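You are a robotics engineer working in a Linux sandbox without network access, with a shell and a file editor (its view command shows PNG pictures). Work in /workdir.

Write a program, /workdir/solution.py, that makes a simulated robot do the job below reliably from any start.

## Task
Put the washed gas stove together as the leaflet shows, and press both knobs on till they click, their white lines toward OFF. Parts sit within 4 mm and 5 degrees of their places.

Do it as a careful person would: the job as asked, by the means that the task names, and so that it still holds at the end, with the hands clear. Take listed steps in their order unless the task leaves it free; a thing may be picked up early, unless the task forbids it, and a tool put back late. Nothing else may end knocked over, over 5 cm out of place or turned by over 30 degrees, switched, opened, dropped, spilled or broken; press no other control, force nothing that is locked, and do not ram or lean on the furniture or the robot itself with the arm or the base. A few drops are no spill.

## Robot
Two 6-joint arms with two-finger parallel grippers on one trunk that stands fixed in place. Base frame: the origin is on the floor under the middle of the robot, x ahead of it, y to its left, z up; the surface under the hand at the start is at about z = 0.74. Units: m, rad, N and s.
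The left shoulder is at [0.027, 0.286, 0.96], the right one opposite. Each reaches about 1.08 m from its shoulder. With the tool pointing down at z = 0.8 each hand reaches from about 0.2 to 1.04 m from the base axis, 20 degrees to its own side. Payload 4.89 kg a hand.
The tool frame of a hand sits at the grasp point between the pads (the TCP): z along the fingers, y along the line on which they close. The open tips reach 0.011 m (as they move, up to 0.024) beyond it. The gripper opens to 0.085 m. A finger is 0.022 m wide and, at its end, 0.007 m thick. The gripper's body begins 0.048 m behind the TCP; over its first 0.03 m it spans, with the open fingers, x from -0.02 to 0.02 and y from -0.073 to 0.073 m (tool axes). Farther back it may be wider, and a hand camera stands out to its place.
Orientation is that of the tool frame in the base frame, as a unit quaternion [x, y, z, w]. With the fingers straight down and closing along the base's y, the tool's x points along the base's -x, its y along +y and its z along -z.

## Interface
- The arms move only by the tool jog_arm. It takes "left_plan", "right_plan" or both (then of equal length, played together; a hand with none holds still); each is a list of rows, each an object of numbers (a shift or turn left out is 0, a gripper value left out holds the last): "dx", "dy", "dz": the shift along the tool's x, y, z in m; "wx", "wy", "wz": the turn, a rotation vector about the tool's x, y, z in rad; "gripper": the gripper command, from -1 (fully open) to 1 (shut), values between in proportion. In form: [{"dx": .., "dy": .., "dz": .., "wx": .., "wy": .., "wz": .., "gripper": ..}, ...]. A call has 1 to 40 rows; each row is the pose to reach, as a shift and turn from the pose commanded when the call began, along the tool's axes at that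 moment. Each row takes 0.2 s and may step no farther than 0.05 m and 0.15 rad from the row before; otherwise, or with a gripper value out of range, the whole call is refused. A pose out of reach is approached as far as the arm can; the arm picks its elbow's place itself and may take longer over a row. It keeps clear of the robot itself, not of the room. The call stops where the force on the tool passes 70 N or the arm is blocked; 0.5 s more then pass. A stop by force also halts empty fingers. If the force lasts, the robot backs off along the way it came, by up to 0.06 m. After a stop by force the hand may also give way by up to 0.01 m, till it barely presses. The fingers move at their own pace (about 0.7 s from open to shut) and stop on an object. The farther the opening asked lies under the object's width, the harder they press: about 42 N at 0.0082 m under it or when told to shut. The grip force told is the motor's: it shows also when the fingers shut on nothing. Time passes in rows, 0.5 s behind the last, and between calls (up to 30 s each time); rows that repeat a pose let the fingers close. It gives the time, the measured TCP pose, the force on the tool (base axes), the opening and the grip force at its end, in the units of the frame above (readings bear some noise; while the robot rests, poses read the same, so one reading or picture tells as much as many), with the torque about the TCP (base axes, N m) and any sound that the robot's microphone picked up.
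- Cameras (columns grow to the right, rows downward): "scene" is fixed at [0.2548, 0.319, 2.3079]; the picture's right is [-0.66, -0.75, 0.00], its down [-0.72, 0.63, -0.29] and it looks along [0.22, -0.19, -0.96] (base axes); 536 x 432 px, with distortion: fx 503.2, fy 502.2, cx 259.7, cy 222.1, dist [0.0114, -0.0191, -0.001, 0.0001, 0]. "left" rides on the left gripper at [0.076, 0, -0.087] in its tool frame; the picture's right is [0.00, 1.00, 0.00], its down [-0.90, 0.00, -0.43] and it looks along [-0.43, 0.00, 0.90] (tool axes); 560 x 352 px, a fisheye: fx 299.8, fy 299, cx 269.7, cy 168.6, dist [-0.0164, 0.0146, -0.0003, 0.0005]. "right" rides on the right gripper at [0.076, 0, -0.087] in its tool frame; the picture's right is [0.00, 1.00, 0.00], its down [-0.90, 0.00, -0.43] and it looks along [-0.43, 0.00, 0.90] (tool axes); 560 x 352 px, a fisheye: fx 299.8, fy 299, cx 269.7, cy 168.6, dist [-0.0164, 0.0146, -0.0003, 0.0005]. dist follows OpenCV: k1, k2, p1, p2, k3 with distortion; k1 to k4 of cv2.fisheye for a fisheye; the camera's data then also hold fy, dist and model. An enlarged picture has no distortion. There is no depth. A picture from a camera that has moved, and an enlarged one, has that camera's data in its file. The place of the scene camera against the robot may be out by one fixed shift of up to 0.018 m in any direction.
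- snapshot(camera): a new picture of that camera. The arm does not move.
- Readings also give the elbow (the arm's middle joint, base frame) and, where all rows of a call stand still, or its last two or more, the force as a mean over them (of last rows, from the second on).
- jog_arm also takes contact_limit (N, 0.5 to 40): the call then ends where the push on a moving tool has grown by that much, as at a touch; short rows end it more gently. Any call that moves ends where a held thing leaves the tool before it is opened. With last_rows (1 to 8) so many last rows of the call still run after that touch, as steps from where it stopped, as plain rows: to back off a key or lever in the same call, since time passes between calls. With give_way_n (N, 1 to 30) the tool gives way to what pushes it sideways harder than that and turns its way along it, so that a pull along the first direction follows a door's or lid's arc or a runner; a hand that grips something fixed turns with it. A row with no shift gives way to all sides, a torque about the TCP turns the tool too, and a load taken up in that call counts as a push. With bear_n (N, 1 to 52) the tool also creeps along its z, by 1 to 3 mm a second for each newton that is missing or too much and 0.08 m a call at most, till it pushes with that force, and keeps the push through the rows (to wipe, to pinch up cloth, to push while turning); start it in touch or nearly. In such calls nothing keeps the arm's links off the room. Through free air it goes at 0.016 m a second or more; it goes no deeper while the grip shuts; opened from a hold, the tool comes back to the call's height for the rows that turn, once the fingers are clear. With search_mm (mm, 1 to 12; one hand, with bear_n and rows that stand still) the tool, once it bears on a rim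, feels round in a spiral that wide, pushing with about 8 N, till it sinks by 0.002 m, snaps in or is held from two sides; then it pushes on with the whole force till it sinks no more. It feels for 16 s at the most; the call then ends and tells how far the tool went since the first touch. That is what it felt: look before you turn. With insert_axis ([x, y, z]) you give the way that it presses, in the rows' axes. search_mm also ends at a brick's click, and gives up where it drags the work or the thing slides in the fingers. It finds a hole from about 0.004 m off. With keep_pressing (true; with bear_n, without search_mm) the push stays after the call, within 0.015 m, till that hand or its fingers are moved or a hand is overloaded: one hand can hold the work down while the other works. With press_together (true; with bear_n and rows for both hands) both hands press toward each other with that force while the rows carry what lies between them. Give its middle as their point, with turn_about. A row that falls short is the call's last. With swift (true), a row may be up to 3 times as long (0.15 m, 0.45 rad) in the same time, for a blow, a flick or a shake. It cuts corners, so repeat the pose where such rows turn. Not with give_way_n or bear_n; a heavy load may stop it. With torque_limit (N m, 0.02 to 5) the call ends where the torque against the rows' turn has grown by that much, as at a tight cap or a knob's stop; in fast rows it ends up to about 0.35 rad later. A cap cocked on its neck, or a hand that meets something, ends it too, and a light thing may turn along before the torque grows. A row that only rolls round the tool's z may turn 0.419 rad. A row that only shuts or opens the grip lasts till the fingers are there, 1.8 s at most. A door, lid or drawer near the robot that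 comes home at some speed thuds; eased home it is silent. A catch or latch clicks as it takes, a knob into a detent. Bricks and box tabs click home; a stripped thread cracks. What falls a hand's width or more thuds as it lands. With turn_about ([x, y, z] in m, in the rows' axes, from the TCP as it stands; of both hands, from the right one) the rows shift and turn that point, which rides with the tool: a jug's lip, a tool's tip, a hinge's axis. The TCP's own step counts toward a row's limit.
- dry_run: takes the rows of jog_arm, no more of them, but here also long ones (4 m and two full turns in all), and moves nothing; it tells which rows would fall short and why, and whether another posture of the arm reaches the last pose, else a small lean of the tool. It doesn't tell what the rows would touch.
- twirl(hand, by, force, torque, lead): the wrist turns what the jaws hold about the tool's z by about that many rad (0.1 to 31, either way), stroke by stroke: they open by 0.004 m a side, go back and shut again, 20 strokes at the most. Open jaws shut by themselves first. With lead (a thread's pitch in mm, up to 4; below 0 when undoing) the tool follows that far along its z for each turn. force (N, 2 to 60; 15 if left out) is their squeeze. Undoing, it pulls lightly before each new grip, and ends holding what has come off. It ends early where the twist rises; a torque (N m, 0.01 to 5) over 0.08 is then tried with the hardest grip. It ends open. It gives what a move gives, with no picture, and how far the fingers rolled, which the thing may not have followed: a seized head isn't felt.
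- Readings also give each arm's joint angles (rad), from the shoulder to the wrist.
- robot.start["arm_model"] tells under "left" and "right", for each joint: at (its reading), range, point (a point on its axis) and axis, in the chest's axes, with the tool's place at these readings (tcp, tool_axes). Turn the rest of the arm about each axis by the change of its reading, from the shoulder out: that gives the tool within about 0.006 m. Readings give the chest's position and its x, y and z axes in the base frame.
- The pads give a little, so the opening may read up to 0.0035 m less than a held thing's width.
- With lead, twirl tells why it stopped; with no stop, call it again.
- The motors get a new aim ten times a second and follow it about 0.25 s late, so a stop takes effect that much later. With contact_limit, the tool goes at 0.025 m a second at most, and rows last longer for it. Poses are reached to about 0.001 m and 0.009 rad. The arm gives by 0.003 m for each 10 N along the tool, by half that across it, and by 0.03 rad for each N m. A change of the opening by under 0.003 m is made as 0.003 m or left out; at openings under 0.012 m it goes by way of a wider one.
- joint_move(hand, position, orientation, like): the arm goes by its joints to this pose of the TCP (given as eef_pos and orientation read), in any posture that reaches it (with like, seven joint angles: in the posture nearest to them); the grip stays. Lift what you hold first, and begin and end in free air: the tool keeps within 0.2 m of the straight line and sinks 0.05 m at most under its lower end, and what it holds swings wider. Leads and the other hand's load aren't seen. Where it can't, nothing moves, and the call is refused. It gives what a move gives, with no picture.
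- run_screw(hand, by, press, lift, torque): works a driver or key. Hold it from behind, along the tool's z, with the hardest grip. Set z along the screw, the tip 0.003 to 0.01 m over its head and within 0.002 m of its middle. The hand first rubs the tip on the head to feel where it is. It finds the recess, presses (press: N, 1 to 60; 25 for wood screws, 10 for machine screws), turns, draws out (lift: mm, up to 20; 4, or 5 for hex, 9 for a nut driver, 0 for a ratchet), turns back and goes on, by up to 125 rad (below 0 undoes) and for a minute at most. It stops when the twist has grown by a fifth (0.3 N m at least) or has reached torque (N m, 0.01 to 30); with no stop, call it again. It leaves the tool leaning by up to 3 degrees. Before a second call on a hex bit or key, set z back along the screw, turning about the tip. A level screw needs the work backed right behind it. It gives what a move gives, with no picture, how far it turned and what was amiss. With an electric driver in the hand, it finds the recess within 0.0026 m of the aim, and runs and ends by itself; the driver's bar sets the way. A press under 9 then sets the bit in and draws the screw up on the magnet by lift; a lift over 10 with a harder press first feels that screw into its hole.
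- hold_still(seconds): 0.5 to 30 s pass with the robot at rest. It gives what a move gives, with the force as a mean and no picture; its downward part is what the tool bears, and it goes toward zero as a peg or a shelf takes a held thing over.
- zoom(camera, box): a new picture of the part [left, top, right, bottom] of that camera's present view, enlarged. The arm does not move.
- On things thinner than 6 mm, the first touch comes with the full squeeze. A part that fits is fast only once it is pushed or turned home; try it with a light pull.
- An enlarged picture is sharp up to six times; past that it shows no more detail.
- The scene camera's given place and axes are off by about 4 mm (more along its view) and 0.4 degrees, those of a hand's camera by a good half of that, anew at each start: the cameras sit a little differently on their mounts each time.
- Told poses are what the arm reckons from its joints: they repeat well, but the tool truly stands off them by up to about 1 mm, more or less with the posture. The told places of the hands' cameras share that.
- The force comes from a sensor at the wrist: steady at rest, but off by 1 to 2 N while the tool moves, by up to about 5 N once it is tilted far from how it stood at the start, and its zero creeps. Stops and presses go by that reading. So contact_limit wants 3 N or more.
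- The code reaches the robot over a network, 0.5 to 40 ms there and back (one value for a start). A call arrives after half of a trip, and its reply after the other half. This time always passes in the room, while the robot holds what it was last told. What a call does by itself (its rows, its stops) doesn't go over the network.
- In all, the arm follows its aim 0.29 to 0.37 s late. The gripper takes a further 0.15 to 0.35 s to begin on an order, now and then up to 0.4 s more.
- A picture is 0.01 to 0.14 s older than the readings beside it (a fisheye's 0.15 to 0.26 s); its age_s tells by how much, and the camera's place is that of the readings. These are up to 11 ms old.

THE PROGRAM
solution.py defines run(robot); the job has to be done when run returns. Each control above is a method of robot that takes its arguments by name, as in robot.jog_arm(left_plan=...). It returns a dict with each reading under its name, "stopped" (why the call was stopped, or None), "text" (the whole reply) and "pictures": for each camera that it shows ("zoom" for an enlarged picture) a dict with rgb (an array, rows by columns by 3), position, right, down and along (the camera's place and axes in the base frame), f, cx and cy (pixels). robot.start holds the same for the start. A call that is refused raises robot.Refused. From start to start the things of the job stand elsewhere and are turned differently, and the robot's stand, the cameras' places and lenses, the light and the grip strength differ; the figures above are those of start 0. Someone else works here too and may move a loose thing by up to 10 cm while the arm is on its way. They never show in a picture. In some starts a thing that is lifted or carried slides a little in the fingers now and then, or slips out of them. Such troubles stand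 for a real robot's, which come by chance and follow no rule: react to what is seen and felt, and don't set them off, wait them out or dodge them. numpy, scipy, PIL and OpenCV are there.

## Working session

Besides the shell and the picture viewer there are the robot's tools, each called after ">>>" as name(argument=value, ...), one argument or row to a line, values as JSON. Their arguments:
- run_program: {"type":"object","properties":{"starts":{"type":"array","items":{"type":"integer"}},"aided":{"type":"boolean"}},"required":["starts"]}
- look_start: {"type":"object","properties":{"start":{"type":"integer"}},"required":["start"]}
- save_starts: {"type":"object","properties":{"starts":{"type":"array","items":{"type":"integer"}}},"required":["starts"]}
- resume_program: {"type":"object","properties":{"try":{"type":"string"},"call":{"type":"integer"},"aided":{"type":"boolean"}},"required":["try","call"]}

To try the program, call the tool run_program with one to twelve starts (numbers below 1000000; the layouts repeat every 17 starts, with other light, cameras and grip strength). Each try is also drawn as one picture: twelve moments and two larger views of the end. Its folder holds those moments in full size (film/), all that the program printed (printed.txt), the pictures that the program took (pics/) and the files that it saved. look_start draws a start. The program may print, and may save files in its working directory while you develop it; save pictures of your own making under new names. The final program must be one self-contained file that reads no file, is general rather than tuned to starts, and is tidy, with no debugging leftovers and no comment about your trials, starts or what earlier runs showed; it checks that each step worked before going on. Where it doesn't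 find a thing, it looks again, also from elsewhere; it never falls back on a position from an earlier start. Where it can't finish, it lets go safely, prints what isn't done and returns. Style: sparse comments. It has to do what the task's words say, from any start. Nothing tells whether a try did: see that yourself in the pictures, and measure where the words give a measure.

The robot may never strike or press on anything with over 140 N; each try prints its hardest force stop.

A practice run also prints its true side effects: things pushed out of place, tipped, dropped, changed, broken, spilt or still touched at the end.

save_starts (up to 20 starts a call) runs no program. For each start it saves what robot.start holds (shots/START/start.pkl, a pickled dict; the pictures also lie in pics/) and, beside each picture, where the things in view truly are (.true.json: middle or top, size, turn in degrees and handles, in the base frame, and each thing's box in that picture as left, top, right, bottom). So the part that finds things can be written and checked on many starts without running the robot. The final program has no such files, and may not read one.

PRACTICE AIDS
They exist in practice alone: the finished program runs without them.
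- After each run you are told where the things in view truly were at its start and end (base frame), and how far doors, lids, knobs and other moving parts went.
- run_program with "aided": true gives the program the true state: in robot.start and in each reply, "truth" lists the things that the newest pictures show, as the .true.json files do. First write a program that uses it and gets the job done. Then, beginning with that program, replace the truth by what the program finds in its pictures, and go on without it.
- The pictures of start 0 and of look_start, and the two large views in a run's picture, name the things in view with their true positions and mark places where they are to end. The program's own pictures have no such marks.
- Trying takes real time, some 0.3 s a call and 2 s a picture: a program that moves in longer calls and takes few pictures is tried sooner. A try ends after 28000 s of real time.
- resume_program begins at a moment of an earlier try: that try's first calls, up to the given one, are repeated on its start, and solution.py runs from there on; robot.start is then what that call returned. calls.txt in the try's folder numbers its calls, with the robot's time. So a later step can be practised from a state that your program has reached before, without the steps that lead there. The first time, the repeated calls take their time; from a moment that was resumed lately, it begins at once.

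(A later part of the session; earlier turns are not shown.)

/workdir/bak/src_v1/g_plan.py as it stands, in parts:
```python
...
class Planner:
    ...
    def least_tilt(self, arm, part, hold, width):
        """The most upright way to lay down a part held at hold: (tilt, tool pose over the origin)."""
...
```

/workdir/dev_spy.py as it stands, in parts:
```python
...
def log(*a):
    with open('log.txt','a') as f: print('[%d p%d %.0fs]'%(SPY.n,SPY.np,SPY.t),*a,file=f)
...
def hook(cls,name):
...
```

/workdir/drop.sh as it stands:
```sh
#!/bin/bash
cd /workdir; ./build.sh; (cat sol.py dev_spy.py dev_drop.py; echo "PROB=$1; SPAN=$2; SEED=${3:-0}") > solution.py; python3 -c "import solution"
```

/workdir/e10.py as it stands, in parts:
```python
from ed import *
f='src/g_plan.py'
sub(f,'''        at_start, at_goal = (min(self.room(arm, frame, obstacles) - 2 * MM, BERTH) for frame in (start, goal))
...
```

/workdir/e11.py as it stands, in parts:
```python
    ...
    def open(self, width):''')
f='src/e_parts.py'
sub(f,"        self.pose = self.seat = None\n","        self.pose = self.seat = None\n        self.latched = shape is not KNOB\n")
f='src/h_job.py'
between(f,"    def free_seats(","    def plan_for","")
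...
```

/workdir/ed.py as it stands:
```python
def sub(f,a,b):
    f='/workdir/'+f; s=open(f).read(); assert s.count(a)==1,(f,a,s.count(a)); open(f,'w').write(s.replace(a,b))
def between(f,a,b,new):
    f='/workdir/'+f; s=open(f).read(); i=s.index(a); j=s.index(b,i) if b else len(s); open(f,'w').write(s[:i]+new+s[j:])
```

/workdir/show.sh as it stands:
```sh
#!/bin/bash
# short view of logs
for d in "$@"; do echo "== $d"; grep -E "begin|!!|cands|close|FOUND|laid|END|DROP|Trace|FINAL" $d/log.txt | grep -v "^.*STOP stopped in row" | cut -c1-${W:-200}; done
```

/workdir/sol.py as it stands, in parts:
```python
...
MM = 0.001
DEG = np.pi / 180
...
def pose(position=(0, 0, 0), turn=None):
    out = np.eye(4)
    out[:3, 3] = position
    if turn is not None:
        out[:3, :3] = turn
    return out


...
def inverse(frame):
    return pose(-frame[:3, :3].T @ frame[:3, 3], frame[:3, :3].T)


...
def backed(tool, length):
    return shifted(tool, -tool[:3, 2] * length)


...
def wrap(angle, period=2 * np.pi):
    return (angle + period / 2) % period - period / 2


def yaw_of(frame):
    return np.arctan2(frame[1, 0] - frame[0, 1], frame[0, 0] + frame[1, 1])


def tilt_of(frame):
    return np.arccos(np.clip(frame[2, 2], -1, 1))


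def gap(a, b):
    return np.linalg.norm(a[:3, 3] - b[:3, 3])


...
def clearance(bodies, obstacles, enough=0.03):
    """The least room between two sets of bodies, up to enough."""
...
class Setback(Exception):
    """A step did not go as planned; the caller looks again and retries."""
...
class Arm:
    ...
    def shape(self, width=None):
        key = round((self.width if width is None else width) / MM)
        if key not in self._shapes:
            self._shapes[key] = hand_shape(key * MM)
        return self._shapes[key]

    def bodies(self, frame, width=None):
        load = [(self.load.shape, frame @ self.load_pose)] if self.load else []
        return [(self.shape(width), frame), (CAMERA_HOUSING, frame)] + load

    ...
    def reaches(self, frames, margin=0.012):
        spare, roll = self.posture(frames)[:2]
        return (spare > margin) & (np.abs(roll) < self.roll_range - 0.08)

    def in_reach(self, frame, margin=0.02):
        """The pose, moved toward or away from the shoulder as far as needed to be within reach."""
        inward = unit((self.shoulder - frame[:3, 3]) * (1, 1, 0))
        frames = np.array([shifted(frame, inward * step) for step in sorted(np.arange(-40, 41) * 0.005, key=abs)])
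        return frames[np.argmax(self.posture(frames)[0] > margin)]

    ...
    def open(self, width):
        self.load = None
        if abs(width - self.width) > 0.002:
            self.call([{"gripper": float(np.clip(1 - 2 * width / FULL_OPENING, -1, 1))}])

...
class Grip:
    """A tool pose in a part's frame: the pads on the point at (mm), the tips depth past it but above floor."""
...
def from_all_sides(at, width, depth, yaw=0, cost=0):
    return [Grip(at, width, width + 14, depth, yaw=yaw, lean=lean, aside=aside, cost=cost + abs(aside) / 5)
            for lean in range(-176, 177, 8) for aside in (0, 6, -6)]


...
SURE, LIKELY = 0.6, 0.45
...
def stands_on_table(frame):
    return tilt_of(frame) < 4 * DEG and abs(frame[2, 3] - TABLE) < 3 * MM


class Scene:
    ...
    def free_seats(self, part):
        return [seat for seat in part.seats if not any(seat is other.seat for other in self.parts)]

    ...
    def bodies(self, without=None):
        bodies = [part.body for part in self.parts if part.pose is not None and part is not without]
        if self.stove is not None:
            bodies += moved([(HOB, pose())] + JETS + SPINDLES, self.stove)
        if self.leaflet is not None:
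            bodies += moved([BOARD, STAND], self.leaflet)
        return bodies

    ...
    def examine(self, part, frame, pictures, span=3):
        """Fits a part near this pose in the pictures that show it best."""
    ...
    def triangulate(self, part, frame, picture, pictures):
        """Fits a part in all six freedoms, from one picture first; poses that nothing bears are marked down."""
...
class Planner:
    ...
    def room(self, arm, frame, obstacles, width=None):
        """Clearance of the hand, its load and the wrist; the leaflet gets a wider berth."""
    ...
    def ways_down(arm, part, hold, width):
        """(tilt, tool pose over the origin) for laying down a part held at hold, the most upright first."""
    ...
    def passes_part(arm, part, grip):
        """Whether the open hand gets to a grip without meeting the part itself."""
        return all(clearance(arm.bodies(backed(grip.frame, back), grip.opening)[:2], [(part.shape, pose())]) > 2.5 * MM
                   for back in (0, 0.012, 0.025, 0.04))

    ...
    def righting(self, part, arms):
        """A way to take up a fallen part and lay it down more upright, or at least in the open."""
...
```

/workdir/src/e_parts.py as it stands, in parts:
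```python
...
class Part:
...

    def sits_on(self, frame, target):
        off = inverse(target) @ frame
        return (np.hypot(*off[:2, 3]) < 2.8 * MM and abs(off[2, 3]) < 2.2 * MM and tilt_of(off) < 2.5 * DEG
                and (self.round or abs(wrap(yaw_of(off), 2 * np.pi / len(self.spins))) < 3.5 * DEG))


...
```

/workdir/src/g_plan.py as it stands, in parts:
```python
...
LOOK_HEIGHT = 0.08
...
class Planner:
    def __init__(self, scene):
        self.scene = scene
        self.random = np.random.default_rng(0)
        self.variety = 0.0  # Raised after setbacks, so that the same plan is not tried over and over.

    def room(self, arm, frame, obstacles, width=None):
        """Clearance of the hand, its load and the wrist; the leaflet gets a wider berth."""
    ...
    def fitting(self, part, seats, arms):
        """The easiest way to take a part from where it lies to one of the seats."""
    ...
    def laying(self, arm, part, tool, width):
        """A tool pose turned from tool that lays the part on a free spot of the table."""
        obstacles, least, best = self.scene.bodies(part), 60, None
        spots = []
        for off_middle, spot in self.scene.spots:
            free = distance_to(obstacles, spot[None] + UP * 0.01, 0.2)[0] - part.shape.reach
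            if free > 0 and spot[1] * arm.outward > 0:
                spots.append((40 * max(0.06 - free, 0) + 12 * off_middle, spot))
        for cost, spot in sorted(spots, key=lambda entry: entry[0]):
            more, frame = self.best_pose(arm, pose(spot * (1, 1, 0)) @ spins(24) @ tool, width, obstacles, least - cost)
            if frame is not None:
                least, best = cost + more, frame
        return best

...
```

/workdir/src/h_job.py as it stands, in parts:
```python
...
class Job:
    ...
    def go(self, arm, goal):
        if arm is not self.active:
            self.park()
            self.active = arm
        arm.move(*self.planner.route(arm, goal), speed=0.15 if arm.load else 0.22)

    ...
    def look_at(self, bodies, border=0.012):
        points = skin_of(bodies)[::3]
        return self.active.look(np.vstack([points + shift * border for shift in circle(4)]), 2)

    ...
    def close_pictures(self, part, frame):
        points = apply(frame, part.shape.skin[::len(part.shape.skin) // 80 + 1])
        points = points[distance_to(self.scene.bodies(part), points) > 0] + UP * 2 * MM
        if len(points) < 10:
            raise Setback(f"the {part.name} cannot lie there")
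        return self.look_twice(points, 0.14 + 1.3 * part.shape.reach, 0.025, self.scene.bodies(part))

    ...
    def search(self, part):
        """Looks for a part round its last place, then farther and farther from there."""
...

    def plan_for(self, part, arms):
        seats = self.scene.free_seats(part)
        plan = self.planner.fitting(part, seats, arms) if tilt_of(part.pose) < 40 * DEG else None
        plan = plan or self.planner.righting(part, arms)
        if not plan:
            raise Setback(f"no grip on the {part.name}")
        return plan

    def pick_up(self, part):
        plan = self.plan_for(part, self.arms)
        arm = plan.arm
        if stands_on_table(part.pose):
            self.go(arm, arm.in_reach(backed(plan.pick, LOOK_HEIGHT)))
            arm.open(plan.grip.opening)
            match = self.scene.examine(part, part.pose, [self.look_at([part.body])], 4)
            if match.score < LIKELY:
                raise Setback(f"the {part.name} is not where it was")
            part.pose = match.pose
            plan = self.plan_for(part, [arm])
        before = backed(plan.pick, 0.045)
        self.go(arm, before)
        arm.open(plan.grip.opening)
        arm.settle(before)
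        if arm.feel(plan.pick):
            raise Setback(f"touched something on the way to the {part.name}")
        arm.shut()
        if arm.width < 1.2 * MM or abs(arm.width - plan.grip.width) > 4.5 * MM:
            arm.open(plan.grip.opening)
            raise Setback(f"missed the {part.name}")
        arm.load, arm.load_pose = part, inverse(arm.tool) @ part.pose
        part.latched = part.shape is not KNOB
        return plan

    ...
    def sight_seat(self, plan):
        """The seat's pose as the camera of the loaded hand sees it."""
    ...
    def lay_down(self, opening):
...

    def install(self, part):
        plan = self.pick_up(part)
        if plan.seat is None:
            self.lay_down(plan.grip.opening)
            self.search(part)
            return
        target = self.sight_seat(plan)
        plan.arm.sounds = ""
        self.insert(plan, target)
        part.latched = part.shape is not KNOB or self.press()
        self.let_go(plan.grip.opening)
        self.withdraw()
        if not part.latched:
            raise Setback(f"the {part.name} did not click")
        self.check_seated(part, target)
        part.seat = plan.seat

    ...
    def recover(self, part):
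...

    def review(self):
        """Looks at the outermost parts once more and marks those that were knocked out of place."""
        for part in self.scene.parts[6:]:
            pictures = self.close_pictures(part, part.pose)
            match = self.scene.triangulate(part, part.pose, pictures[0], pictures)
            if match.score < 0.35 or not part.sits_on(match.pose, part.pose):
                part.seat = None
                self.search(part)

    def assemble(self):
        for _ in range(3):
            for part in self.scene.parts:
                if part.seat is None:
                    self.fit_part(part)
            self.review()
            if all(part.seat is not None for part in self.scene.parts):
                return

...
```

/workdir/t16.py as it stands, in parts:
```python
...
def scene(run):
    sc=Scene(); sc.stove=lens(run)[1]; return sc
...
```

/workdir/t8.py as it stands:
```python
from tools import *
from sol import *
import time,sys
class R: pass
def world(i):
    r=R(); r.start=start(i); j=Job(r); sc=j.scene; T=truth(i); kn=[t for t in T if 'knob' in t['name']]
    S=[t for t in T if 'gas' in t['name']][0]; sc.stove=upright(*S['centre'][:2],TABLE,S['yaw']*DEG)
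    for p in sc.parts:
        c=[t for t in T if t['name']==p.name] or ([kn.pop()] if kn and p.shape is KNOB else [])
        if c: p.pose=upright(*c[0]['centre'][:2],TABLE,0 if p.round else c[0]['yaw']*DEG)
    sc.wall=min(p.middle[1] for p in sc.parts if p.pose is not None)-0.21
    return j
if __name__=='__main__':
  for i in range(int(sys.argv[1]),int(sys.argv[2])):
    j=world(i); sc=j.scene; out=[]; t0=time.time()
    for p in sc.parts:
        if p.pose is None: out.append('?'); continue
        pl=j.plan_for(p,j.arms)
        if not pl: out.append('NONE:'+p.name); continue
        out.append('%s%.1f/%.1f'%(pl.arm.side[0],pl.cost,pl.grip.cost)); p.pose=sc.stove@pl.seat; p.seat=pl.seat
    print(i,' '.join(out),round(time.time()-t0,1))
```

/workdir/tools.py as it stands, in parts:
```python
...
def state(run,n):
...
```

```bash
cd /workdir; ls runs | tail -8; grep -n "" runs/022_start13/log.txt | tail -50 | cut -c1-220; cat dev_drop.py
```

```text
019_start6
019_start9
020_start12
020_start9
021_start10
021_start13
022_start10
022_start13
104:[367 p92 903s]   cands 2 ['fknob 0.79 (699.8 556.9 754.0) t0', 'fknob 0.78 (699.9 556.8 754.0) t0'] cpu 319
105:[371 p94 938s]   close (699.1 557.1 754.0) fknob 0.72 t0;
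106:[371 p94 938s] FOUND first knob (699.1 557.1 754.0) tilt 0 err(0.1 0.1 0.0) tilt 0.0/0 dyaw 0.6
107:[378 p95 956s] PICK first knob left cost 1.4/0.0 roll (-93.0 -26.4) w 9.9 fit 0.81 err(-1.0 0.7 -1.0) tilt 0.0/0 dyaw -0.0 off (0.2 -0.3 -0.2)
108:[381 p96 966s]   seat 0.72 n379 (-0.9 -1.7 0.0) view (24.9 1.1 35.5)
109:[383 p97 968s]   load 0.73 n354 shift (1.1 -0.2 0.1) turn (-0.3 0.1 -0.2) err(-0.0 0.4 -0.2) tilt 0.9/1 dyaw 0.4
110:[388 p97 975s]   feel True (-0.1 0.1 2.6) [ 0.5 -0.7  0.7]
111:[388 p97 975s]   inserted (-0.1 0.2 1.1)
112:[391 p97 982s] SOUND heard snap
113:[394 p97 985s]   press True [0. 0. 3.]
114:[397 p98 989s]   check 0.79 n364 (0.4 -0.1 -0.7) (0.1 -0.0 -0.3) err(0.9 0.6 -1.7) tilt 0.1/0 dyaw 0.5
115:[405 p99 1006s] PICK second knob right cost 1.7/0.0 roll (-24.6 -147.3) w 9.9 fit 0.82 err(0.7 0.7 -1.0) tilt 0.0/0 dyaw -0.0 off (-0.3 -0.5 -0.2)
116:[408 p100 1018s]   seat 0.78 n373 (-1.1 0.4 0.0) view (-25.1 -1.2 35.3)
117:[410 p101 1020s]   load 0.73 n314 shift (-0.4 -0.6 -0.2) turn (0.2 0.5 -0.6) err(-0.2 -0.0 -0.5) tilt 1.1/1 dyaw 0.4
118:[412 p101 1023s]   feel True (-0.1 0.0 3.3) [-0.4  0.5 -0.3]
119:[412 p101 1023s]   inserted (-0.0 0.1 1.8)
120:[415 p101 1030s] SOUND heard snap
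121:[418 p101 1033s]   press True [-2.  0.  4.]
122:[421 p102 1038s]   check 0.75 n363 (0.4 -0.1 0.5) (-0.2 -0.7 -0.5) err(-0.1 -0.1 -0.5) tilt 0.7/0 dyaw 0.4
123:[434 p106 1066s]   close (547.5 186.3 850.4) lcap 0.93 t1;
124:[438 p108 1072s]   cands 3 ['scap 0.77 (559.7 -49.3 850.6) t4', 'scap 0.77 (559.7 -49.2 850.6) t4'] cpu 354
125:[442 p110 1105s]   close (559.7 -49.3 850.6) scap 0.77 t4; scap 0.54 t17; scap 0.34 t97;
126:[442 p110 1105s]   close (559.7 -49.4 851.9) scap 0.81 t1; scap 0.50 t14;
127:[442 p110 1105s] FOUND small burner cap (559.7 -49.4 851.9) tilt 1 err(-0.3 -0.4 1.9) tilt 0.9/0
128:[452 p114 1127s]   close (547.8 185.3 838.7) lsupport 0.81 t0;
129:[456 p116 1133s]   cands 3 ['ssupport 0.76 (559.5 -47.9 840.2) t0', 'ssupport 0.75 (559.5 -47.9 840.2) t0'] cpu 395
130:[460 p118 1168s]   close (559.5 -47.9 840.2) ssupport 0.76 t0; ssupport 0.05 t49; ssupport 0.00 t159;
131:[460 p118 1168s]   close (559.7 -47.9 839.8) ssupport 0.77 t0;
132:[460 p118 1168s] FOUND small pan support (559.7 -47.9 839.8) tilt 0 err(-0.3 0.1 -0.2) tilt 0.1/0 dyaw 0.7
133:[469 p122 1187s]   close (423.1 113.0 824.0) fknob 0.63 t1;
134:[469 p122 1187s]   close (428.8 9.4 824.2) sknob 0.62 t1;
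135:[478 p122 1207s] PICK small burner cap right cost 2.6/0.0 roll (17.4 21.2) w 38.0 fit 0.62 err(-0.3 0.6 1.9) tilt 0.9/0 off (-0.6 0.0 0.4)
136:[480 p123 1210s]   seat 0.84 n448 (-1.4 -0.8 0.0) view (25.0 1.4 57.0)
137:[482 p124 1213s]   load 0.79 n189 shift (-0.3 0.1 0.8) turn (0.5 -1.3 0.0) err(0.4 0.1 0.9) tilt 1.2/1
138:[487 p124 1219s]   feel True (0.1 0.2 2.8) [0.1 0.7 1.4]
139:[487 p124 1219s]   inserted (0.1 0.2 1.3)
140:[490 p125 1223s]   check 0.95 n164 (-0.4 0.1 1.5) (0.2 -0.1 0.0) err(0.0 -0.1 1.5) tilt 0.2/0
141:[497 p125 1239s] PICK small pan support left cost 0.1/0.0 roll (9.9 9.8) w 4.8 fit 0.95 err(-2.3 1.1 -0.2) tilt 0.1/0 dyaw -0.3 off (0.4 0.1 0.7)
142:[499 p126 1242s]   seat 0.84 n328 (-1.5 -1.1 0.0) view (0.2 -0.1 36.1)
143:[501 p127 1244s]   load 0.85 n573 shift (-2.3 0.7 0.7) turn (0.1 -0.3 0.2) err(-0.4 0.4 -0.5) tilt 0.3/0 dyaw -0.0
144:[503 p127 1248s]   feel True (-0.0 -0.1 1.5) [-0.3 -0.7 -2.1]
145:[503 p127 1248s]   inserted (-0.2 -0.0 0.1)
146:[506 p128 1252s]   check 0.85 n527 (0.2 -0.8 -0.8) (-0.2 -0.1 0.0) err(0.4 -0.2 -1.5) tilt 0.2/0 dyaw -0.1
147:[517 p132 1271s]   close (547.6 186.4 850.3) lcap 0.88 t0;
148:[522 p134 1281s]   close (560.3 -49.2 851.6) scap 0.85 t1;
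149:[527 p136 1292s]   close (547.7 185.4 839.2) lsupport 0.81 t0;
150:[532 p138 1304s]   close (560.1 -49.3 840.0) ssupport 0.72 t0;
151:[536 p140 1309s]   close (423.5 113.1 823.9) fknob 0.66 t0;
152:[536 p140 1309s]   close (428.8 9.4 823.8) sknob 0.70 t0;
153:[537 p140 1314s] END cpu 413


_follow=Arm.follow; _dropped={}; _rng=None
def follow(self,frames,**o):
    global _rng
    frames=list(frames)
    if _rng is None: _rng=np.random.default_rng(int(abs(SPY.start['left_eef_pos'][0])*1e5)+SEED)
    part=self.load
    if part is not None and len(frames)>14 and not o and part.name not in _dropped:
        _dropped[part.name]=1
        if _rng.random()<PROB:
            k=int(_rng.uniform(*SPAN)*len(frames)); k=min(max(k,5),len(frames)-1)
            if k>34: _follow(self,frames[:k-20]); frames=frames[k-20:]; k=20
            rows=[self.row(f) for f in frames[:k+1]]
            for r in rows[-4:]: r['gripper']=float(np.clip(1-2*(self.width+0.02)/0.085,-1,1))
            self.load=None; self.call(rows); self.aim=self.tool; part.pose=frames[k-1]@self.load_pose
            log('DROP',part.name,mm(part.middle))
            raise Setback('dev drop')
    return _follow(self,frames,**o)
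Arm.follow=follow
```

```bash
cd /workdir; ./show.sh runs/022_start10 | head -40; cat t13.py
```

```text
== runs/022_start10
[34 p19 49s] begin ['(0.2 1.9 -1.3)', '(-0.5 -0.7 -0.2)'] stove (782.5 7.4) (-89.3) leaf (1159.8 15.7) wall -0.798 missing [] cpu 40
[67 p24 140s] DROP small drip pan (731.1 -212.1 838.9)
[67 p24 140s] !! go Setback dev drop lastfit 0.73
[73 p26 149s]   cands 3 ['span 0.73 (704.3 -281.1 748.0) t0', 'span 0.68 (796.2 -232.5 807.7) t91'] cpu 70
[77 p28 183s]   close (704.3 -280.2 748.0) span 0.73 t0;
[77 p28 183s] FOUND small drip pan (704.3 -280.2 748.0) tilt 0 err(-0.7 -1.2 0.0) tilt 0.0/0
[128 p37 278s] DROP small burner base (770.0 -195.4 852.2)
[128 p37 278s] !! go Setback dev drop lastfit 0.89
[134 p39 287s]   cands 5 ['sbase 0.55 (834.7 -254.4 752.1) t178', 'sbase 0.55 (834.8 -254.4 751.9) t178'] cpu 112
[138 p41 322s]   close (835.1 -253.6 753.5) sbase 0.59 t180; sbase 0.04 t0; sbase 0.01 t11;
[138 p41 322s] FOUND small burner base (835.1 -253.6 753.5) tilt 180 err(0.1 -0.6 0.5) tilt 179.7/180
[138 p41 322s] !! plan_for Setback no grip on the small burner base lastfit 0.04
[143 p43 334s]   cands 5 ['sbase 0.63 (834.3 -254.7 753.0) t177', 'sbase 0.62 (834.6 -254.6 752.7) t177'] cpu 153
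[147 p45 369s]   close (835.1 -253.7 753.5) sbase 0.58 t180; sbase 0.04 t0;
[147 p45 369s] FOUND small burner base (835.1 -253.7 753.5) tilt 180 err(0.1 -0.7 0.5) tilt 179.6/180
[147 p45 369s] !! plan_for Setback no grip on the small burner base lastfit 0.04
[152 p47 380s]   cands 5 ['sbase 0.63 (834.4 -254.6 752.7) t177', 'sbase 0.62 (834.5 -254.6 752.6) t178'] cpu 197
[156 p49 415s]   close (835.0 -253.6 753.7) sbase 0.61 t180; sbase 0.01 t11;
[156 p49 415s] FOUND small burner base (835.0 -253.6 753.7) tilt 180 err(0.0 -0.6 0.7) tilt 179.7/180
[156 p49 415s] !! plan_for Setback no grip on the small burner base lastfit 0.01
[161 p51 426s]   cands 4 ['sbase 0.64 (834.1 -254.9 753.3) t177', 'sbase 0.64 (834.1 -254.8 753.4) t177'] cpu 239
[165 p53 461s]   close (835.0 -253.7 753.7) sbase 0.59 t180; sbase 0.04 t0;
[165 p53 461s] FOUND small burner base (835.0 -253.7 753.7) tilt 180 err(-0.0 -0.7 0.7) tilt 179.7/180
[165 p53 461s] !! plan_for Setback no grip on the small burner base lastfit 0.04
[170 p55 472s]   cands 4 ['sbase 0.64 (834.6 -254.7 752.5) t177', 'sbase 0.64 (834.4 -254.7 752.7) t176'] cpu 281
[174 p57 507s]   close (835.1 -253.7 753.6) sbase 0.51 t179; sbase 0.01 t11;
[174 p57 507s] FOUND small burner base (835.1 -253.7 753.6) tilt 179 err(0.1 -0.7 0.6) tilt 179.5/180
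[174 p57 507s] !! plan_for Setback no grip on the small burner base lastfit 0.01
[179 p59 517s]   cands 4 ['sbase 0.64 (834.5 -254.7 752.5) t177', 'sbase 0.64 (834.4 -254.7 752.6) t178'] cpu 322
[183 p61 552s]   close (835.2 -253.8 753.1) sbase 0.58 t180; sbase 0.03 t0;
[183 p61 552s] FOUND small burner base (835.2 -253.8 753.1) tilt 180 err(0.2 -0.8 0.1) tilt 179.7/180
[183 p61 552s] !! plan_for Setback no grip on the small burner base lastfit 0.03
[188 p63 563s]   cands 3 ['sbase 0.63 (834.2 -254.7 752.7) t177', 'sbase 0.60 (834.4 -254.8 752.3) t177'] cpu 363
[192 p65 598s]   close (834.9 -253.8 753.6) sbase 0.47 t179; sbase 0.03 t2;
[192 p65 598s] FOUND small burner base (834.9 -253.8 753.6) tilt 179 err(-0.1 -0.8 0.6) tilt 179.3/180
[192 p65 598s] !! plan_for Setback no grip on the small burner base lastfit 0.03
[197 p67 608s]   cands 5 ['sbase 0.63 (834.6 -254.7 751.9) t177', 'sbase 0.60 (834.7 -254.7 751.6) t177'] cpu 405
[201 p69 644s]   close (835.1 -253.9 753.7) sbase 0.59 t180; sbase 0.04 t0;
[201 p69 644s] FOUND small burner base (835.1 -253.9 753.7) tilt 180 err(0.1 -0.9 0.7) tilt 179.7/180
from tools import *
from sol import *
from t8 import world
import sys,time,collections
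from scipy.spatial import ConvexHull
rng=np.random.default_rng(int(sys.argv[1])); N=int(sys.argv[2])
_st={}
def stable(name,sh):
    if name in _st: return _st[name]
    g=np.random.default_rng(0).uniform((-sh.radius,-sh.radius,0),(sh.radius,sh.radius,sh.height),(200000,3)); com=g[sh.distance(g)<0].mean(0); com[:2]=0
    H=ConvexHull(sh.skin); out=[]
    for eq,s in zip(H.equations,H.simplices):
        n=eq[:3]; p=com-(com@n+eq[3])*n
        if (H.equations[:,:3]@p+H.equations[:,3]).max()<2e-5:
            t=np.degrees(np.arccos(-n[2]))
            if not any(abs(t-o[0])<6 for o in out): out.append((t,n))
    _st[name]=out; return out
def setarm(a,f,w=None):
    a.aim=f; a.reading=dict(a.reading); a.reading[a.side+'_eef_pos']=f[:3,3]; a.reading[a.side+'_orientation']=Rotation.from_matrix(f[:3,:3]).as_quat()
    if w is not None: a.reading[a.side+'_width']=w
def go(j,a,g):
    try: j.planner.route(a,g); setarm(a,g)
    except Setback:
        pickle.dump((j.scene,a.side,a.aim,a.width,a.load,a.load_pose,g),open('/tmp/fail_%s_%d.pkl'%(sys.argv[1],it),'wb')); raise
stats=collections.Counter(); t0=time.time()
for it in range(N):
    i=rng.integers(17); j=world(i); sc=j.scene
    if any(p.pose is None for p in sc.parts): continue
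    sc.wall=max(sc.wall,min(p.middle[1] for p in sc.parts)-0.19); sc.map_table()
    k=rng.choice(eval(sys.argv[3])) if len(sys.argv)>3 else rng.integers(12); part=sc.parts[k]
    for p in sc.parts[:k]:
        p.seat=sc.free_seats(p)[0]; p.pose=sc.stove@p.seat
    att=stable(part.name,part.shape); t,n=att[rng.integers(len(att))]
    R=Rotation.align_vectors([[0,0,-1]],[n])[0].as_matrix()
    start=part.pose[:3,3]; end=(sc.stove@sc.free_seats(part)[0])[:3,3]
    for _ in range(200):
        s=0 if rng.random()<.5 else rng.random(); xy=(start+(end-start)*s)[:2]+rng.normal(size=2)*0.04
        on=distance_to([(HOB,sc.stove)],np.array([[*xy,TABLE+.03]]),1)[0]<0
        f=shifted(resting(part.shape,rot(UP*rng.uniform(0,6.28))@R,TABLE+0.068*on),np.r_[xy,0])
        if xy[1]>sc.wall+0.12 and clearance([(part.shape,raised(f,1*MM))],sc.bodies(part))>0: break
    else: continue
    part.pose=f
    for a in j.arms: setarm(a,rest_pose(a.outward),0.085)
    stage='view'; res='ok'
    try:
        pts=apply(f,part.shape.skin[::len(part.shape.skin)//80+1])+UP*2*MM; part.pose=None
        a,v=j.planner.viewpoint(j.arms,pts,0.14+1.3*part.shape.reach,sc.bodies()); go(j,a,v)
        a,v2=j.planner.viewpoint([a],pts,0.14+1.3*part.shape.reach,sc.bodies(),a.eye_at(v)); go(j,a,v2)
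        part.pose=f; stage='plan'
        pl=j.plan_for(part,j.arms); a=pl.arm; stage='to pick'
        go(j,a,backed(pl.pick,.045)); setarm(a,pl.pick,pl.grip.width); a.load,a.load_pose=part,inverse(pl.pick)@f
        if pl.seat is None:
            stage='lay'; tl,tool=next(j.planner.ways_down(a,part,inverse(a.load_pose),pl.grip.opening))
            place=j.planner.laying(a,part,tool,pl.grip.opening)
            if place is None: raise Setback('no place')
            go(j,a,raised(place,.03)); setarm(a,place,pl.grip.opening)
            part.pose=place@a.load_pose; a.load=None; res='ok->%d%s'%(round(tl/DEG/15)*15,'h' if pl.grip.width==.006 else ''); stage='leave'
            setarm(a,a.in_reach(backed(a.aim,.06),.005)); near=np.r_[part.middle[:2],TABLE]; part.pose=None
            a2,v=j.planner.viewpoint([a],near+UP*.03+circle(8)*.05,0.33); go(j,a,v)
        else:
            stage='carry'; go(j,a,raised(pl.place,.03))
    except Setback as e:
        res='FAIL '+stage; print(i,part.name,'t%.0f'%t,'on' if on else '',np.round(xy,3),stage,e,'near %.0f'%(1000*clearance([(part.shape,raised(f,.004*on))],[b for b in sc.bodies(part) if not(on and b[0] is HOB)],.06)))
    stats[(part.name.replace('first ','').replace('second ',''),'t%d'%t,res)]+=1
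d=collections.defaultdict(list)
for (n,t,r),c in sorted(stats.items()): d[n,t].append('%s:%d'%(r,c))
for k in d: print(*k,' '.join(d[k]))
print(time.time()-t0)
```

```bash
cd /workdir; cat ed.py; cat > t20.py <<'E'
from tools import *
from sol import *
import time
j=state('022_start10',138); sc=j.scene; p=sc.parts[3]
t=time.time(); print(j.planner.righting(p,j.arms),time.time()-t)
for q in sc.parts:
    if q is not p and q.seat is None and gap(q.pose,p.pose)<.25:
        f,q.pose=q.pose,None
        t=time.time(); pl=j.planner.righting(p,j.arms); print('without',q.name,pl and (pl.cost,np.round(pl.pick[:3,2],2),pl.grip.least_tilt[0]/DEG),time.time()-t); q.pose=f
p.side_grips=p.side_grips+from_all_sides((0,0,7),34,4,cost=2)
t=time.time(); pl=j.planner.righting(p,j.arms); print('stem',pl and (pl.cost,np.round(pl.pick[:3,2],2),pl.grip.least_tilt[0]/DEG),time.time()-t)
E
OMP_NUM_THREADS=1 python3 t20.py
```

```text
def sub(f,a,b):
    f='/workdir/'+f; s=open(f).read(); assert s.count(a)==1,(f,a,s.count(a)); open(f,'w').write(s.replace(a,b))
def between(f,a,b,new):
    f='/workdir/'+f; s=open(f).read(); i=s.index(a); j=s.index(b,i) if b else len(s); open(f,'w').write(s[:i]+new+s[j:])
None 2.2519326210021973
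without small flame ring None 1.827312707901001
without small pan support (np.float64(18.035407460339176), array([-0.16,  0.91, -0.38]), np.float64(59.99999999999999)) 0.06628227233886719
stem None 3.4688777923583984
```

```bash
cd /workdir; cat > t20.py <<'E'
from tools import *
from sol import *
j=state('022_start10',138); sc=j.scene; p=sc.parts[3]; arm=j.right; P=j.planner
obs=sc.bodies(p)
print(sc.stove[:3,3],[ (q.name,np.round(q.pose[:3,3],3),round(yaw_of(q.pose)/DEG)) for q in sc.parts if gap(q.pose,p.pose)<.2])
for at,w in (((0,0,20),46),((0,0,7),34)):
  for lean in (176,168,160,152,-176,-168,-160):
    g=Grip(at,w,w+14,4,lean=lean)
    fr=p.pose@p.side_spins@g.frame
    print(w,lean,P.passes_part(arm,p,g),next(P.ways_down(arm,p,g.frame,g.opening),(9,))[0]//DEG,' '.join('%d%s'%(1000*P.room(arm,f,obs,g.opening),'' if arm.reaches(f) else 'x') for f in fr))
E
OMP_NUM_THREADS=1 python3 t20.py
```

```text
[0.78250018 0.00735966 0.74      ] [('small drip pan', array([ 0.8  , -0.11 ,  0.808]), -89), ('small burner base', array([ 0.835, -0.254,  0.766]), -108), ('small pan support', array([ 0.91, -0.32,  0.74]), 175)]
46 176 True 125.0 -19 -21 -20x -20x -23 -22 -20 -16 -1 -4 -13 -19 -21 -23 -21 -20 -21 -19 -18 -11 -1 -7 -8 -18
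46 168 True 114.0 -19 -22 -22x -23x -24 -24 -23 -19 -8 -6 -18 -22 -24 -25 -23 -23 -23 -20 -17 -5 -3 -8 -8 -16
46 160 True 110.0 -19 -25 -26x -26x -26 -28 -26 -24 -15 -12 -22 -26 -28 -27 -26 -26 -25 -20 -15 -2 -5 -8 -8 -12
46 152 True 99.0 -18 -25 -30x -31x -31 -31 -31 -27 -21 -18 -27 -30 -31 -31x -31x -31x -25 -20 -11 -5 -6 -8 -8 -6
46 -176 True 99.0 -21 -23 -21x -20x -21 -19 -18 -11 -1 -7 -8 -18 -19 -21 -20 -20 -23 -22 -20 -16 -1 -4 -13 -19
46 -168 True 95.0 -24 -25 -23x -23x -23 -20 -17 -5 -3 -8 -8 -16 -19 -22 -22 -23 -24 -24 -23 -19 -8 -6 -18 -22
46 -160 True 85.0 -28 -27 -26x -26x -25 -20 -15 -2 -5 -8 -8 -12 -19 -25 -26 -26 -26 -28 -26 -24 -15 -16 -22 -26
34 176 True 119.0 -10 -11 -11x -13x -13 -13 -13 -8 0 -4 -7 -12 -13 -13 -13 -11 -11 -10 -9 -6 -1 -7 -6 -8
34 168 True 114.0 -9 -10 -11x -14x -16 -16 -16 -12 -5 -3 -10 -16 -16 -16 -16 -11 -11 -10 -7 -3 -6 -8 -6 -6
34 160 True 105.0 -9 -14 -14x -15x -20 -20 -20 -16 -10 -8 -15 -19 -20 -20 -17 -14 -14 -11 -6 -2 -8 -8 -5 -5
34 152 False 99.0 -10 -17 -18x -18x -21 -24 -23 -20 -15 -12 -19 -22 -24x -22x -18x -18x -18 -11 -4 -3 -8 -8 -5 -3
34 -176 True 99.0 -13 -13 -13x -11x -11 -10 -9 -6 -1 -7 -6 -8 -10 -11 -11 -13 -13 -13 -13 -8 0 -4 -7 -12
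34 -168 True 95.0 -16 -16 -16x -11x -11 -10 -7 -3 -6 -8 -6 -6 -9 -10 -11 -14 -16 -16 -16 -12 -5 -3 -10 -16
34 -160 True 85.0 -20 -20 -17x -14x -14 -11 -6 -2 -8 -8 -5 -5 -9 -14 -14 -15 -20 -20 -20 -16 -10 -8 -15 -19
```

```bash
cd /workdir; cp -r src bak/src_v2; cat > e1.py <<'E'
from ed import *
between('src/h_job.py','    def plan_for(self','        before = backed(plan.pick, 0.045)','''    def plan_for(self, part, arms, to_seat=True):
        plan = None
        if to_seat and tilt_of(part.pose) < 40 * DEG:
            plan = self.planner.fitting(part, self.scene.free_seats(part), arms)
        return plan or self.planner.righting(part, arms)

    def pick_up(self, part, plan):
        """Checks the part's place once more and grips it; returns the plan as it then stands."""
        arm = plan.arm
        if stands_on_table(part.pose):
            self.go(arm, arm.in_reach(backed(plan.pick, LOOK_HEIGHT)))
            arm.open(plan.grip.opening)
            match = self.scene.examine(part, part.pose, [self.look_at([part.body])], 4)
            if match.score < LIKELY:
                raise Setback(f"the {part.name} is not where it was")
            part.pose = match.pose
            plan = self.plan_for(part, [arm], plan.seat is not None)
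            if not plan:
                raise Setback(f"no grip on the {part.name}")
''')
between('src/h_job.py','    def install(self','        target = self.sight_seat(plan)','''    def make_room(self, part):
        """Carries away a loose part that hems this one in."""
        neighbours = [(clearance([other.body], [part.body], 0.1), other) for other in self.scene.parts
                      if other is not part and other.seat is None and other.pose is not None]
        self.planner.keep_clear = [part.middle]
        for room, other in sorted(neighbours, key=lambda entry: entry[0] - 0.5 * entry[1].shape.height):
            plan = room < 0.1 and self.planner.righting(other, self.arms)
            if plan:
                with contextlib.suppress(Setback):
                    self.lay_down(self.pick_up(other, plan).grip.opening)
                self.recover(other)
                return
        raise Setback(f"no grip on the {part.name}")

    def install(self, part):
        self.planner.keep_clear = []
        plan = self.plan_for(part, self.arms)
        if not plan:
            self.make_room(part)
            return
        plan = self.pick_up(part, plan)
        if plan.seat is None:
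            self.lay_down(plan.grip.opening)
            self.search(part)
            return
''')
between('src/h_job.py','    def review(self','    def assemble','''    def review(self):
        """Looks at the outermost parts once more and marks those that were knocked out of place."""
        for part in self.scene.parts[6:]:
            seat, left_at = part.seat, part.pose
            pictures = self.close_pictures(part, left_at)
            match = self.scene.triangulate(part, left_at, pictures[0], pictures)
            if match.score < 0.35 or not part.sits_on(match.pose, left_at, 1.5):
                part.seat = None
                self.search(part)
                if part.sits_on(part.pose, left_at, 1.5):
                    part.seat = seat

''')
between('src/e_parts.py','    def sits_on','\n\nLEANS','''    def sits_on(self, frame, target, leeway=1.0):
        off = inverse(target) @ frame
        twist = 0 if self.round else wrap(yaw_of(off), 2 * np.pi / len(self.spins))
        errors = np.hypot(*off[:2, 3]) / 2.8 / MM, off[2, 3] / 2.2 / MM, tilt_of(off) / 2.5 / DEG, twist / 3.5 / DEG
        return np.abs(errors).max() < leeway
''')
sub('src/g_plan.py','''over and over.
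''','''over and over.
        self.keep_clear = []  # Nothing is laid down near these points.
''')
sub('src/g_plan.py','''            if free > 0 and spot[1] * arm.outward > 0:
''','''            shunned = any(np.linalg.norm(spot - point) < 0.1 + part.shape.reach for point in self.keep_clear)
            if free > 0 and spot[1] * arm.outward > 0 and not shunned:
''')
sub('t13.py',"pl=j.plan_for(part,j.arms); a=pl.arm;","""pl=j.plan_for(part,j.arms)
        for _ in range(3):
            if pl: break
            j.planner.keep_clear=[part.middle]
            nb=[(clearance([o.body],[part.body],0.1),o) for o in sc.parts if o is not part and o.seat is None]
            for room,o in sorted(nb,key=lambda e:e[0]-.5*e[1].shape.height):
                p2=room<.1 and j.planner.righting(o,j.arms)
                if p2: o.pose=p2.place@inverse(p2.grip.frame); print('moved',o.name,'for',part.name); break
            j.planner.keep_clear=[]; pl=j.plan_for(part,j.arms)
        if not pl: raise Setback('no grip')
        a=pl.arm;""")
sub('t13.py',"        a=pl.arm; stage='to pick'","        a=pl.arm; stage='to pick'")
E
python3 e1.py; ./build.sh; grep -n "plan_for\|pick_up" t8.py dev_*.py; (OMP_NUM_THREADS=1 python3 t13.py 1 400 > /tmp/a1.txt &  OMP_NUM_THREADS=1 python3 t13.py 2 400 > /tmp/a2.txt; wait); grep -h -v " ok" /tmp/a1.txt /tmp/a2.txt
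```

```text
t8.py:18:        pl=j.plan_for(p,j.arms)
dev_spy.py:66:@hook(Job,'pick_up')
dev_spy.py:113:@hook(Job,'plan_for')
dev_toss.py:45:                plan=j.pick_up(part); j.lay_down(plan.grip.opening)
moved large pan support for large flame ring
16 small flame ring t180  [ 1.079 -0.163] plan no grip near 40
503.06751108169556
508.05196046829224
```

```bash
cd /workdir; grep -h FAIL /tmp/a1.txt /tmp/a2.txt; cat /tmp/a1.txt | head -70; cat dev_toss.py
```

```text
small flame ring t180 FAIL plan:1 ok->60:6 ok->75:2
moved large pan support for large flame ring
16 small flame ring t180  [ 1.079 -0.163] plan no grip near 40
knob t0 ok:16
knob t109 ok->0:6 ok->15:2 ok->30:1 ok->45:1 ok->60:1
knob t137 ok->15:2 ok->30:1 ok->45:5 ok->60:1
knob t180 ok->45:1 ok->60:12
knob t90 ok->0:14 ok->15:4 ok->45:1
large burner base t0 ok:13
large burner base t180 ok->60:8
large burner base t55 ok->0:10
large burner cap t0 ok:14
large burner cap t180 ok->60:11 ok->75:1
large burner cap t90 ok->0:6 ok->15:1 ok->45:1
large drip pan t0 ok:15
large drip pan t180 ok->60:14
large flame ring t0 ok:13
large flame ring t180 ok->60:18 ok->75:1
large flame ring t89 ok->0:13 ok->30:1
large pan support t0 ok:8
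large pan support t108 ok->0:8 ok->15:2
large pan support t180 ok->105h:6
large pan support t90 ok->0:9 ok->15:1
small burner base t0 ok:12
small burner base t180 ok->30:1 ok->60:10
small burner base t66 ok->0:11
small burner cap t0 ok:10
small burner cap t180 ok->45:1 ok->60:6 ok->75:2
small burner cap t28 ok:8
small burner cap t90 ok->0:4 ok->15:1
small drip pan t0 ok:23
small drip pan t180 ok->60:11 ok->75:3
small flame ring t0 ok:10
small flame ring t180 FAIL plan:1 ok->60:6 ok->75:2
small flame ring t90 ok->0:6 ok->15:1 ok->30:2 ok->45:1
small pan support t0 ok:5
small pan support t105 ok->0:7 ok->15:1
small pan support t180 ok->105h:8
small pan support t90 ok->0:4 ok->15:1
503.06751108169556


import traceback
def toss(j,part,rng,total):
    obst=j.scene.bodies(part); arm=j.left if part.middle[1]>0 else j.right
    grips=[g for g in part.side_grips+part.grips]
    if 'drip' in part.name: grips=[Grip((0,s*(part.shape.radius/MM-2),11),3,16,5.5,5,lean=l,bank=-11*s) for s in (1,-1) for l in (48,40,32)]
    def lean(g): return np.arccos(np.clip(-g.frame[2,2],-1,1))/DEG
    grips=[g for g in grips if lean(g)<=max(total-70,9) and ('drip' in part.name or g in part.grips or j.planner.passes_part(arm,part,g))]
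    grips.sort(key=lambda g:-lean(g)+g.cost-lean(g)/10+rng.random())
    for g in grips:
        pick=j.planner.best_pose(arm,part.pose@part.spins@g.frame,g.opening,obst)[1]
        if pick is None: continue
        ax=unit(pick[:3,1]*(1,1,0)); ax=ax*(1 if np.cross(ax,pick[:3,2])[2]<0 else -1)
        if lean(g)<12: ax=ax*(1 if np.cross(ax,pick[:3,2])@pick[:3,0]<0 else -1)
        tl=turned(pick,ax*min(total,lean(g)+82)*DEG,pick[:3,3])
        low=min(skin_of([(arm.shape(.085),tl),(CAMERA_HOUSING,tl),(part.shape,tl@inverse(pick)@part.pose)])[:,2].min(),backed(tl,arm.tool_length)[2,3]-LINK_RADIUS-.02)
        tl=raised(tl,TABLE+0.012-low); tl[:2,3]=0
        for dz,sp in itertools.product((0,.03),[part.pose[:3,3]]+[s for _,s in sorted(j.scene.spots,key=lambda e:e[0]) if s[1]*arm.outward>0][:8]):
            if clearance([(part.shape,pose(sp))],obst)<0.004: continue
            T=raised(tl,dz); T[:2,3]-=apply(T@inverse(pick)@part.pose,part.shape.middle)[:2]
            drop=j.planner.best_pose(arm,pose(sp*(1,1,0))@spins(24)@T,min(g.opening+.01,.085),obst,slack=0.0)[1]
            if drop is not None: break
        if drop is not None: break
    else: log('DROP none',part.name); return False
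    j.go(arm,backed(pick,.045)); arm.open(g.opening); arm.feel(pick); arm.shut()
    arm.load,arm.load_pose=part,inverse(arm.tool)@part.pose
    j.go(arm,drop); part.pose=arm.tool@arm.load_pose; arm.open(min(g.opening+.01,.085)); arm.call([{}]*5)
    log('DROP',part.name,'tilt %.0f z %.0f'%(tilt_of(part.pose)/DEG,(part.middle[2]-TABLE)*1000)); return True
def run(robot):
    global SPY
    SPY=Spy(robot); j=Job(SPY); j.begin()
    rng=np.random.default_rng(int(abs(robot.start['left_eef_pos'][0])*1e5)+SEED)
    for k in WHICH:
        part=j.scene.parts[k]
        j.planner.variety=0
        if part.pose is None: continue
        try:
            if not toss(j,part,rng,rng.choice(ANGLES)): continue
        except Setback as e: log('DROP fail',part.name,e)
        for attempt in range(5):
            try:
                j.recover(part)
                if stands_on_table(part.pose): break
                plan=j.pick_up(part); j.lay_down(plan.grip.opening)
            except Setback as e:
                j.planner.variety+=0.6
                if 'no grip' in str(e): break
            except Lost: log('!! LOST'); break
            except Exception: log('Trace',traceback.format_exc()[-600:]); break
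        log('FINAL',part.name,attempt,tru(part))
    log('END cpu %.0f'%_time.process_time())
```

```bash
cd /workdir; sed -i 's/plan=j.pick_up(part); j.lay_down/plan=j.plan_for(part,j.arms)\n                if not plan: raise Setback("no grip")\n                plan=j.pick_up(part,plan); j.lay_down/' dev_toss.py; cat >> dev_spy.py <<'E'
@hook(Job,'make_room')
def _(j,r,part): log('FINAL made room for',part.name)
E
./drop.sh 0.5 "(0.3,0.98)" 2
```

```text
(no output)
```

>>> run_program(
  starts=[10,3,15],
  aided=true,
)

```text
start 10: the program ran to its end; ended at 1097 s after 441 calls; force stops 0; side effects: none; picture: runs/023_start10/film.png
truly, at the start (base frame, m): gas stove middle [0.781, 0.009, 0.783], turned -90.0 degrees; large drip pan middle [0.622, 0.384, 0.748], turned -86.0 degrees; large burner base middle [0.641, 0.524, 0.753], turned 62.0 degrees; large flame ring middle [0.986, 0.361, 0.749], turned 135.0 degrees; large burner cap middle [0.965, 0.459, 0.748], turned 2.0 degrees; large pan support middle [0.83, 0.405, 0.771], turned -172.0 degrees; small drip pan middle [0.684, -0.336, 0.748], turned 179.0 degrees; small burner base middle [0.615, -0.449, 0.753], turned 118.0 degrees; small flame ring middle [0.884, -0.47, 0.749], turned 150.0 degrees; small burner cap middle [0.802, -0.535, 0.748], turned 33.0 degrees; small pan support middle [0.908, -0.317, 0.771], turned 85.0 degrees; stove knob middle [0.751, 0.583, 0.754], turned 3.0 degrees; stove knob middle [0.898, -0.564, 0.754], turned -47.0 degrees
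truly, at the end (base frame, m): gas stove middle [0.781, 0.009, 0.783], turned -90.0 degrees; large drip pan middle [0.799, 0.127, 0.816], turned -100.0 degrees; large burner base middle [0.799, 0.126, 0.825], turned 18.0 degrees; large flame ring middle [0.799, 0.126, 0.84], turned 121.0 degrees; large burner cap middle [0.799, 0.125, 0.85], turned -26.0 degrees; large pan support middle [0.799, 0.127, 0.84], turned 1.0 degrees; small drip pan middle [0.8, -0.109, 0.816], turned -161.0 degrees; small burner base middle [0.801, -0.109, 0.825], turned -79.0 degrees; small flame ring middle [0.801, -0.109, 0.84], turned -179.0 degrees; small burner cap middle [0.801, -0.11, 0.85], turned 64.0 degrees; small pan support middle [0.8, -0.11, 0.84], turned -179.0 degrees; stove knob middle [0.671, 0.06, 0.825], turned -89.0 degrees; stove knob middle [0.672, -0.044, 0.825], turned -89.0 degrees
The stove is put together.

start 3: the program ran to its end; ended at 1491 s after 555 calls; force stops 0; side effects: none; picture: runs/023_start3/film.png
truly, at the start (base frame, m): gas stove middle [0.729, 0.095, 0.783], turned -86.0 degrees; large drip pan middle [0.692, 0.554, 0.748], turned -170.0 degrees; large burner base middle [0.54, 0.544, 0.753], turned 36.0 degrees; large flame ring middle [0.624, 0.706, 0.749], turned -6.0 degrees; large burner cap middle [0.793, 0.736, 0.748], turned -117.0 degrees; large pan support middle [0.891, 0.493, 0.771], turned -100.0 degrees; small drip pan middle [0.538, -0.251, 0.748], turned -87.0 degrees; small burner base middle [0.489, -0.416, 0.753], turned 47.0 degrees; small flame ring middle [0.722, -0.295, 0.749], turned 124.0 degrees; small burner cap middle [0.683, -0.217, 0.748], turned 62.0 degrees; small pan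 support middle [0.867, -0.354, 0.771], turned 179.0 degrees; stove knob middle [0.919, 0.644, 0.754], turned 45.0 degrees; stove knob middle [0.857, -0.223, 0.754], turned -101.0 degrees
truly, at the end (base frame, m): gas stove middle [0.729, 0.095, 0.783], turned -86.0 degrees; large drip pan middle [0.741, 0.213, 0.816], turned 166.0 degrees; large burner base middle [0.74, 0.214, 0.825], turned -47.0 degrees; large flame ring middle [0.739, 0.214, 0.84], turned -114.0 degrees; large burner cap middle [0.739, 0.214, 0.85], turned -159.0 degrees; large pan support middle [0.741, 0.212, 0.84], turned -176.0 degrees; small drip pan middle [0.756, -0.021, 0.816], turned -65.0 degrees; small burner base middle [0.756, -0.021, 0.825], turned 84.0 degrees; small flame ring middle [0.757, -0.022, 0.84], turned 143.0 degrees; small burner cap middle [0.758, -0.022, 0.85], turned 33.0 degrees; small pan support middle [0.758, -0.02, 0.84], turned -87.0 degrees; stove knob middle [0.617, 0.14, 0.825], turned -87.0 degrees; stove knob middle [0.624, 0.036, 0.825], turned -87.0 degrees
The stove is put together.

start 15: the program ran to its end; ended at 1134 s after 471 calls; force stops 0; side effects: none; picture: runs/023_start15/film.png
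truly, at the start (base frame, m): gas stove middle [0.679, 0.04, 0.783], turned -92.0 degrees; large drip pan middle [0.662, 0.416, 0.748], turned 177.0 degrees; large burner base middle [0.593, 0.624, 0.753], turned 120.0 degrees; large flame ring middle [0.713, 0.574, 0.749], turned 80.0 degrees; large burner cap middle [0.854, 0.593, 0.748], turned -174.0 degrees; large pan support middle [0.972, 0.342, 0.771], turned 4.0 degrees; small drip pan middle [0.595, -0.565, 0.748], turned -111.0 degrees; small burner base middle [0.629, -0.445, 0.753], turned 15.0 degrees; small flame ring middle [0.808, -0.303, 0.749], turned -15.0 degrees; small burner cap middle [0.733, -0.438, 0.748], turned -97.0 degrees; small pan support middle [0.926, -0.344, 0.771], turned 179.0 degrees; stove knob middle [0.843, 0.331, 0.754], turned -139.0 degrees; stove knob middle [0.604, -0.299, 0.754], turned -143.0 degrees
truly, at the end (base frame, m): gas stove middle [0.679, 0.04, 0.783], turned -92.0 degrees; large drip pan middle [0.703, 0.157, 0.816], turned 144.0 degrees; large burner base middle [0.703, 0.157, 0.825], turned 4.0 degrees; large flame ring middle [0.702, 0.157, 0.84], turned 27.0 degrees; large burner cap middle [0.703, 0.157, 0.85], turned 82.0 degrees; large pan support middle [0.702, 0.158, 0.84], turned 178.0 degrees; small drip pan middle [0.694, -0.078, 0.816], turned -63.0 degrees; small burner base middle [0.693, -0.078, 0.825], turned 43.0 degrees; small flame ring middle [0.694, -0.078, 0.84], turned -4.0 degrees; small burner cap middle [0.695, -0.078, 0.85], turned -68.0 degrees; small pan support middle [0.695, -0.078, 0.84], turned -92.0 degrees; stove knob middle [0.572, 0.096, 0.825], turned -93.0 degrees; stove knob middle [0.568, -0.008, 0.825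], turned -93.0 degrees
The stove is put together.
```

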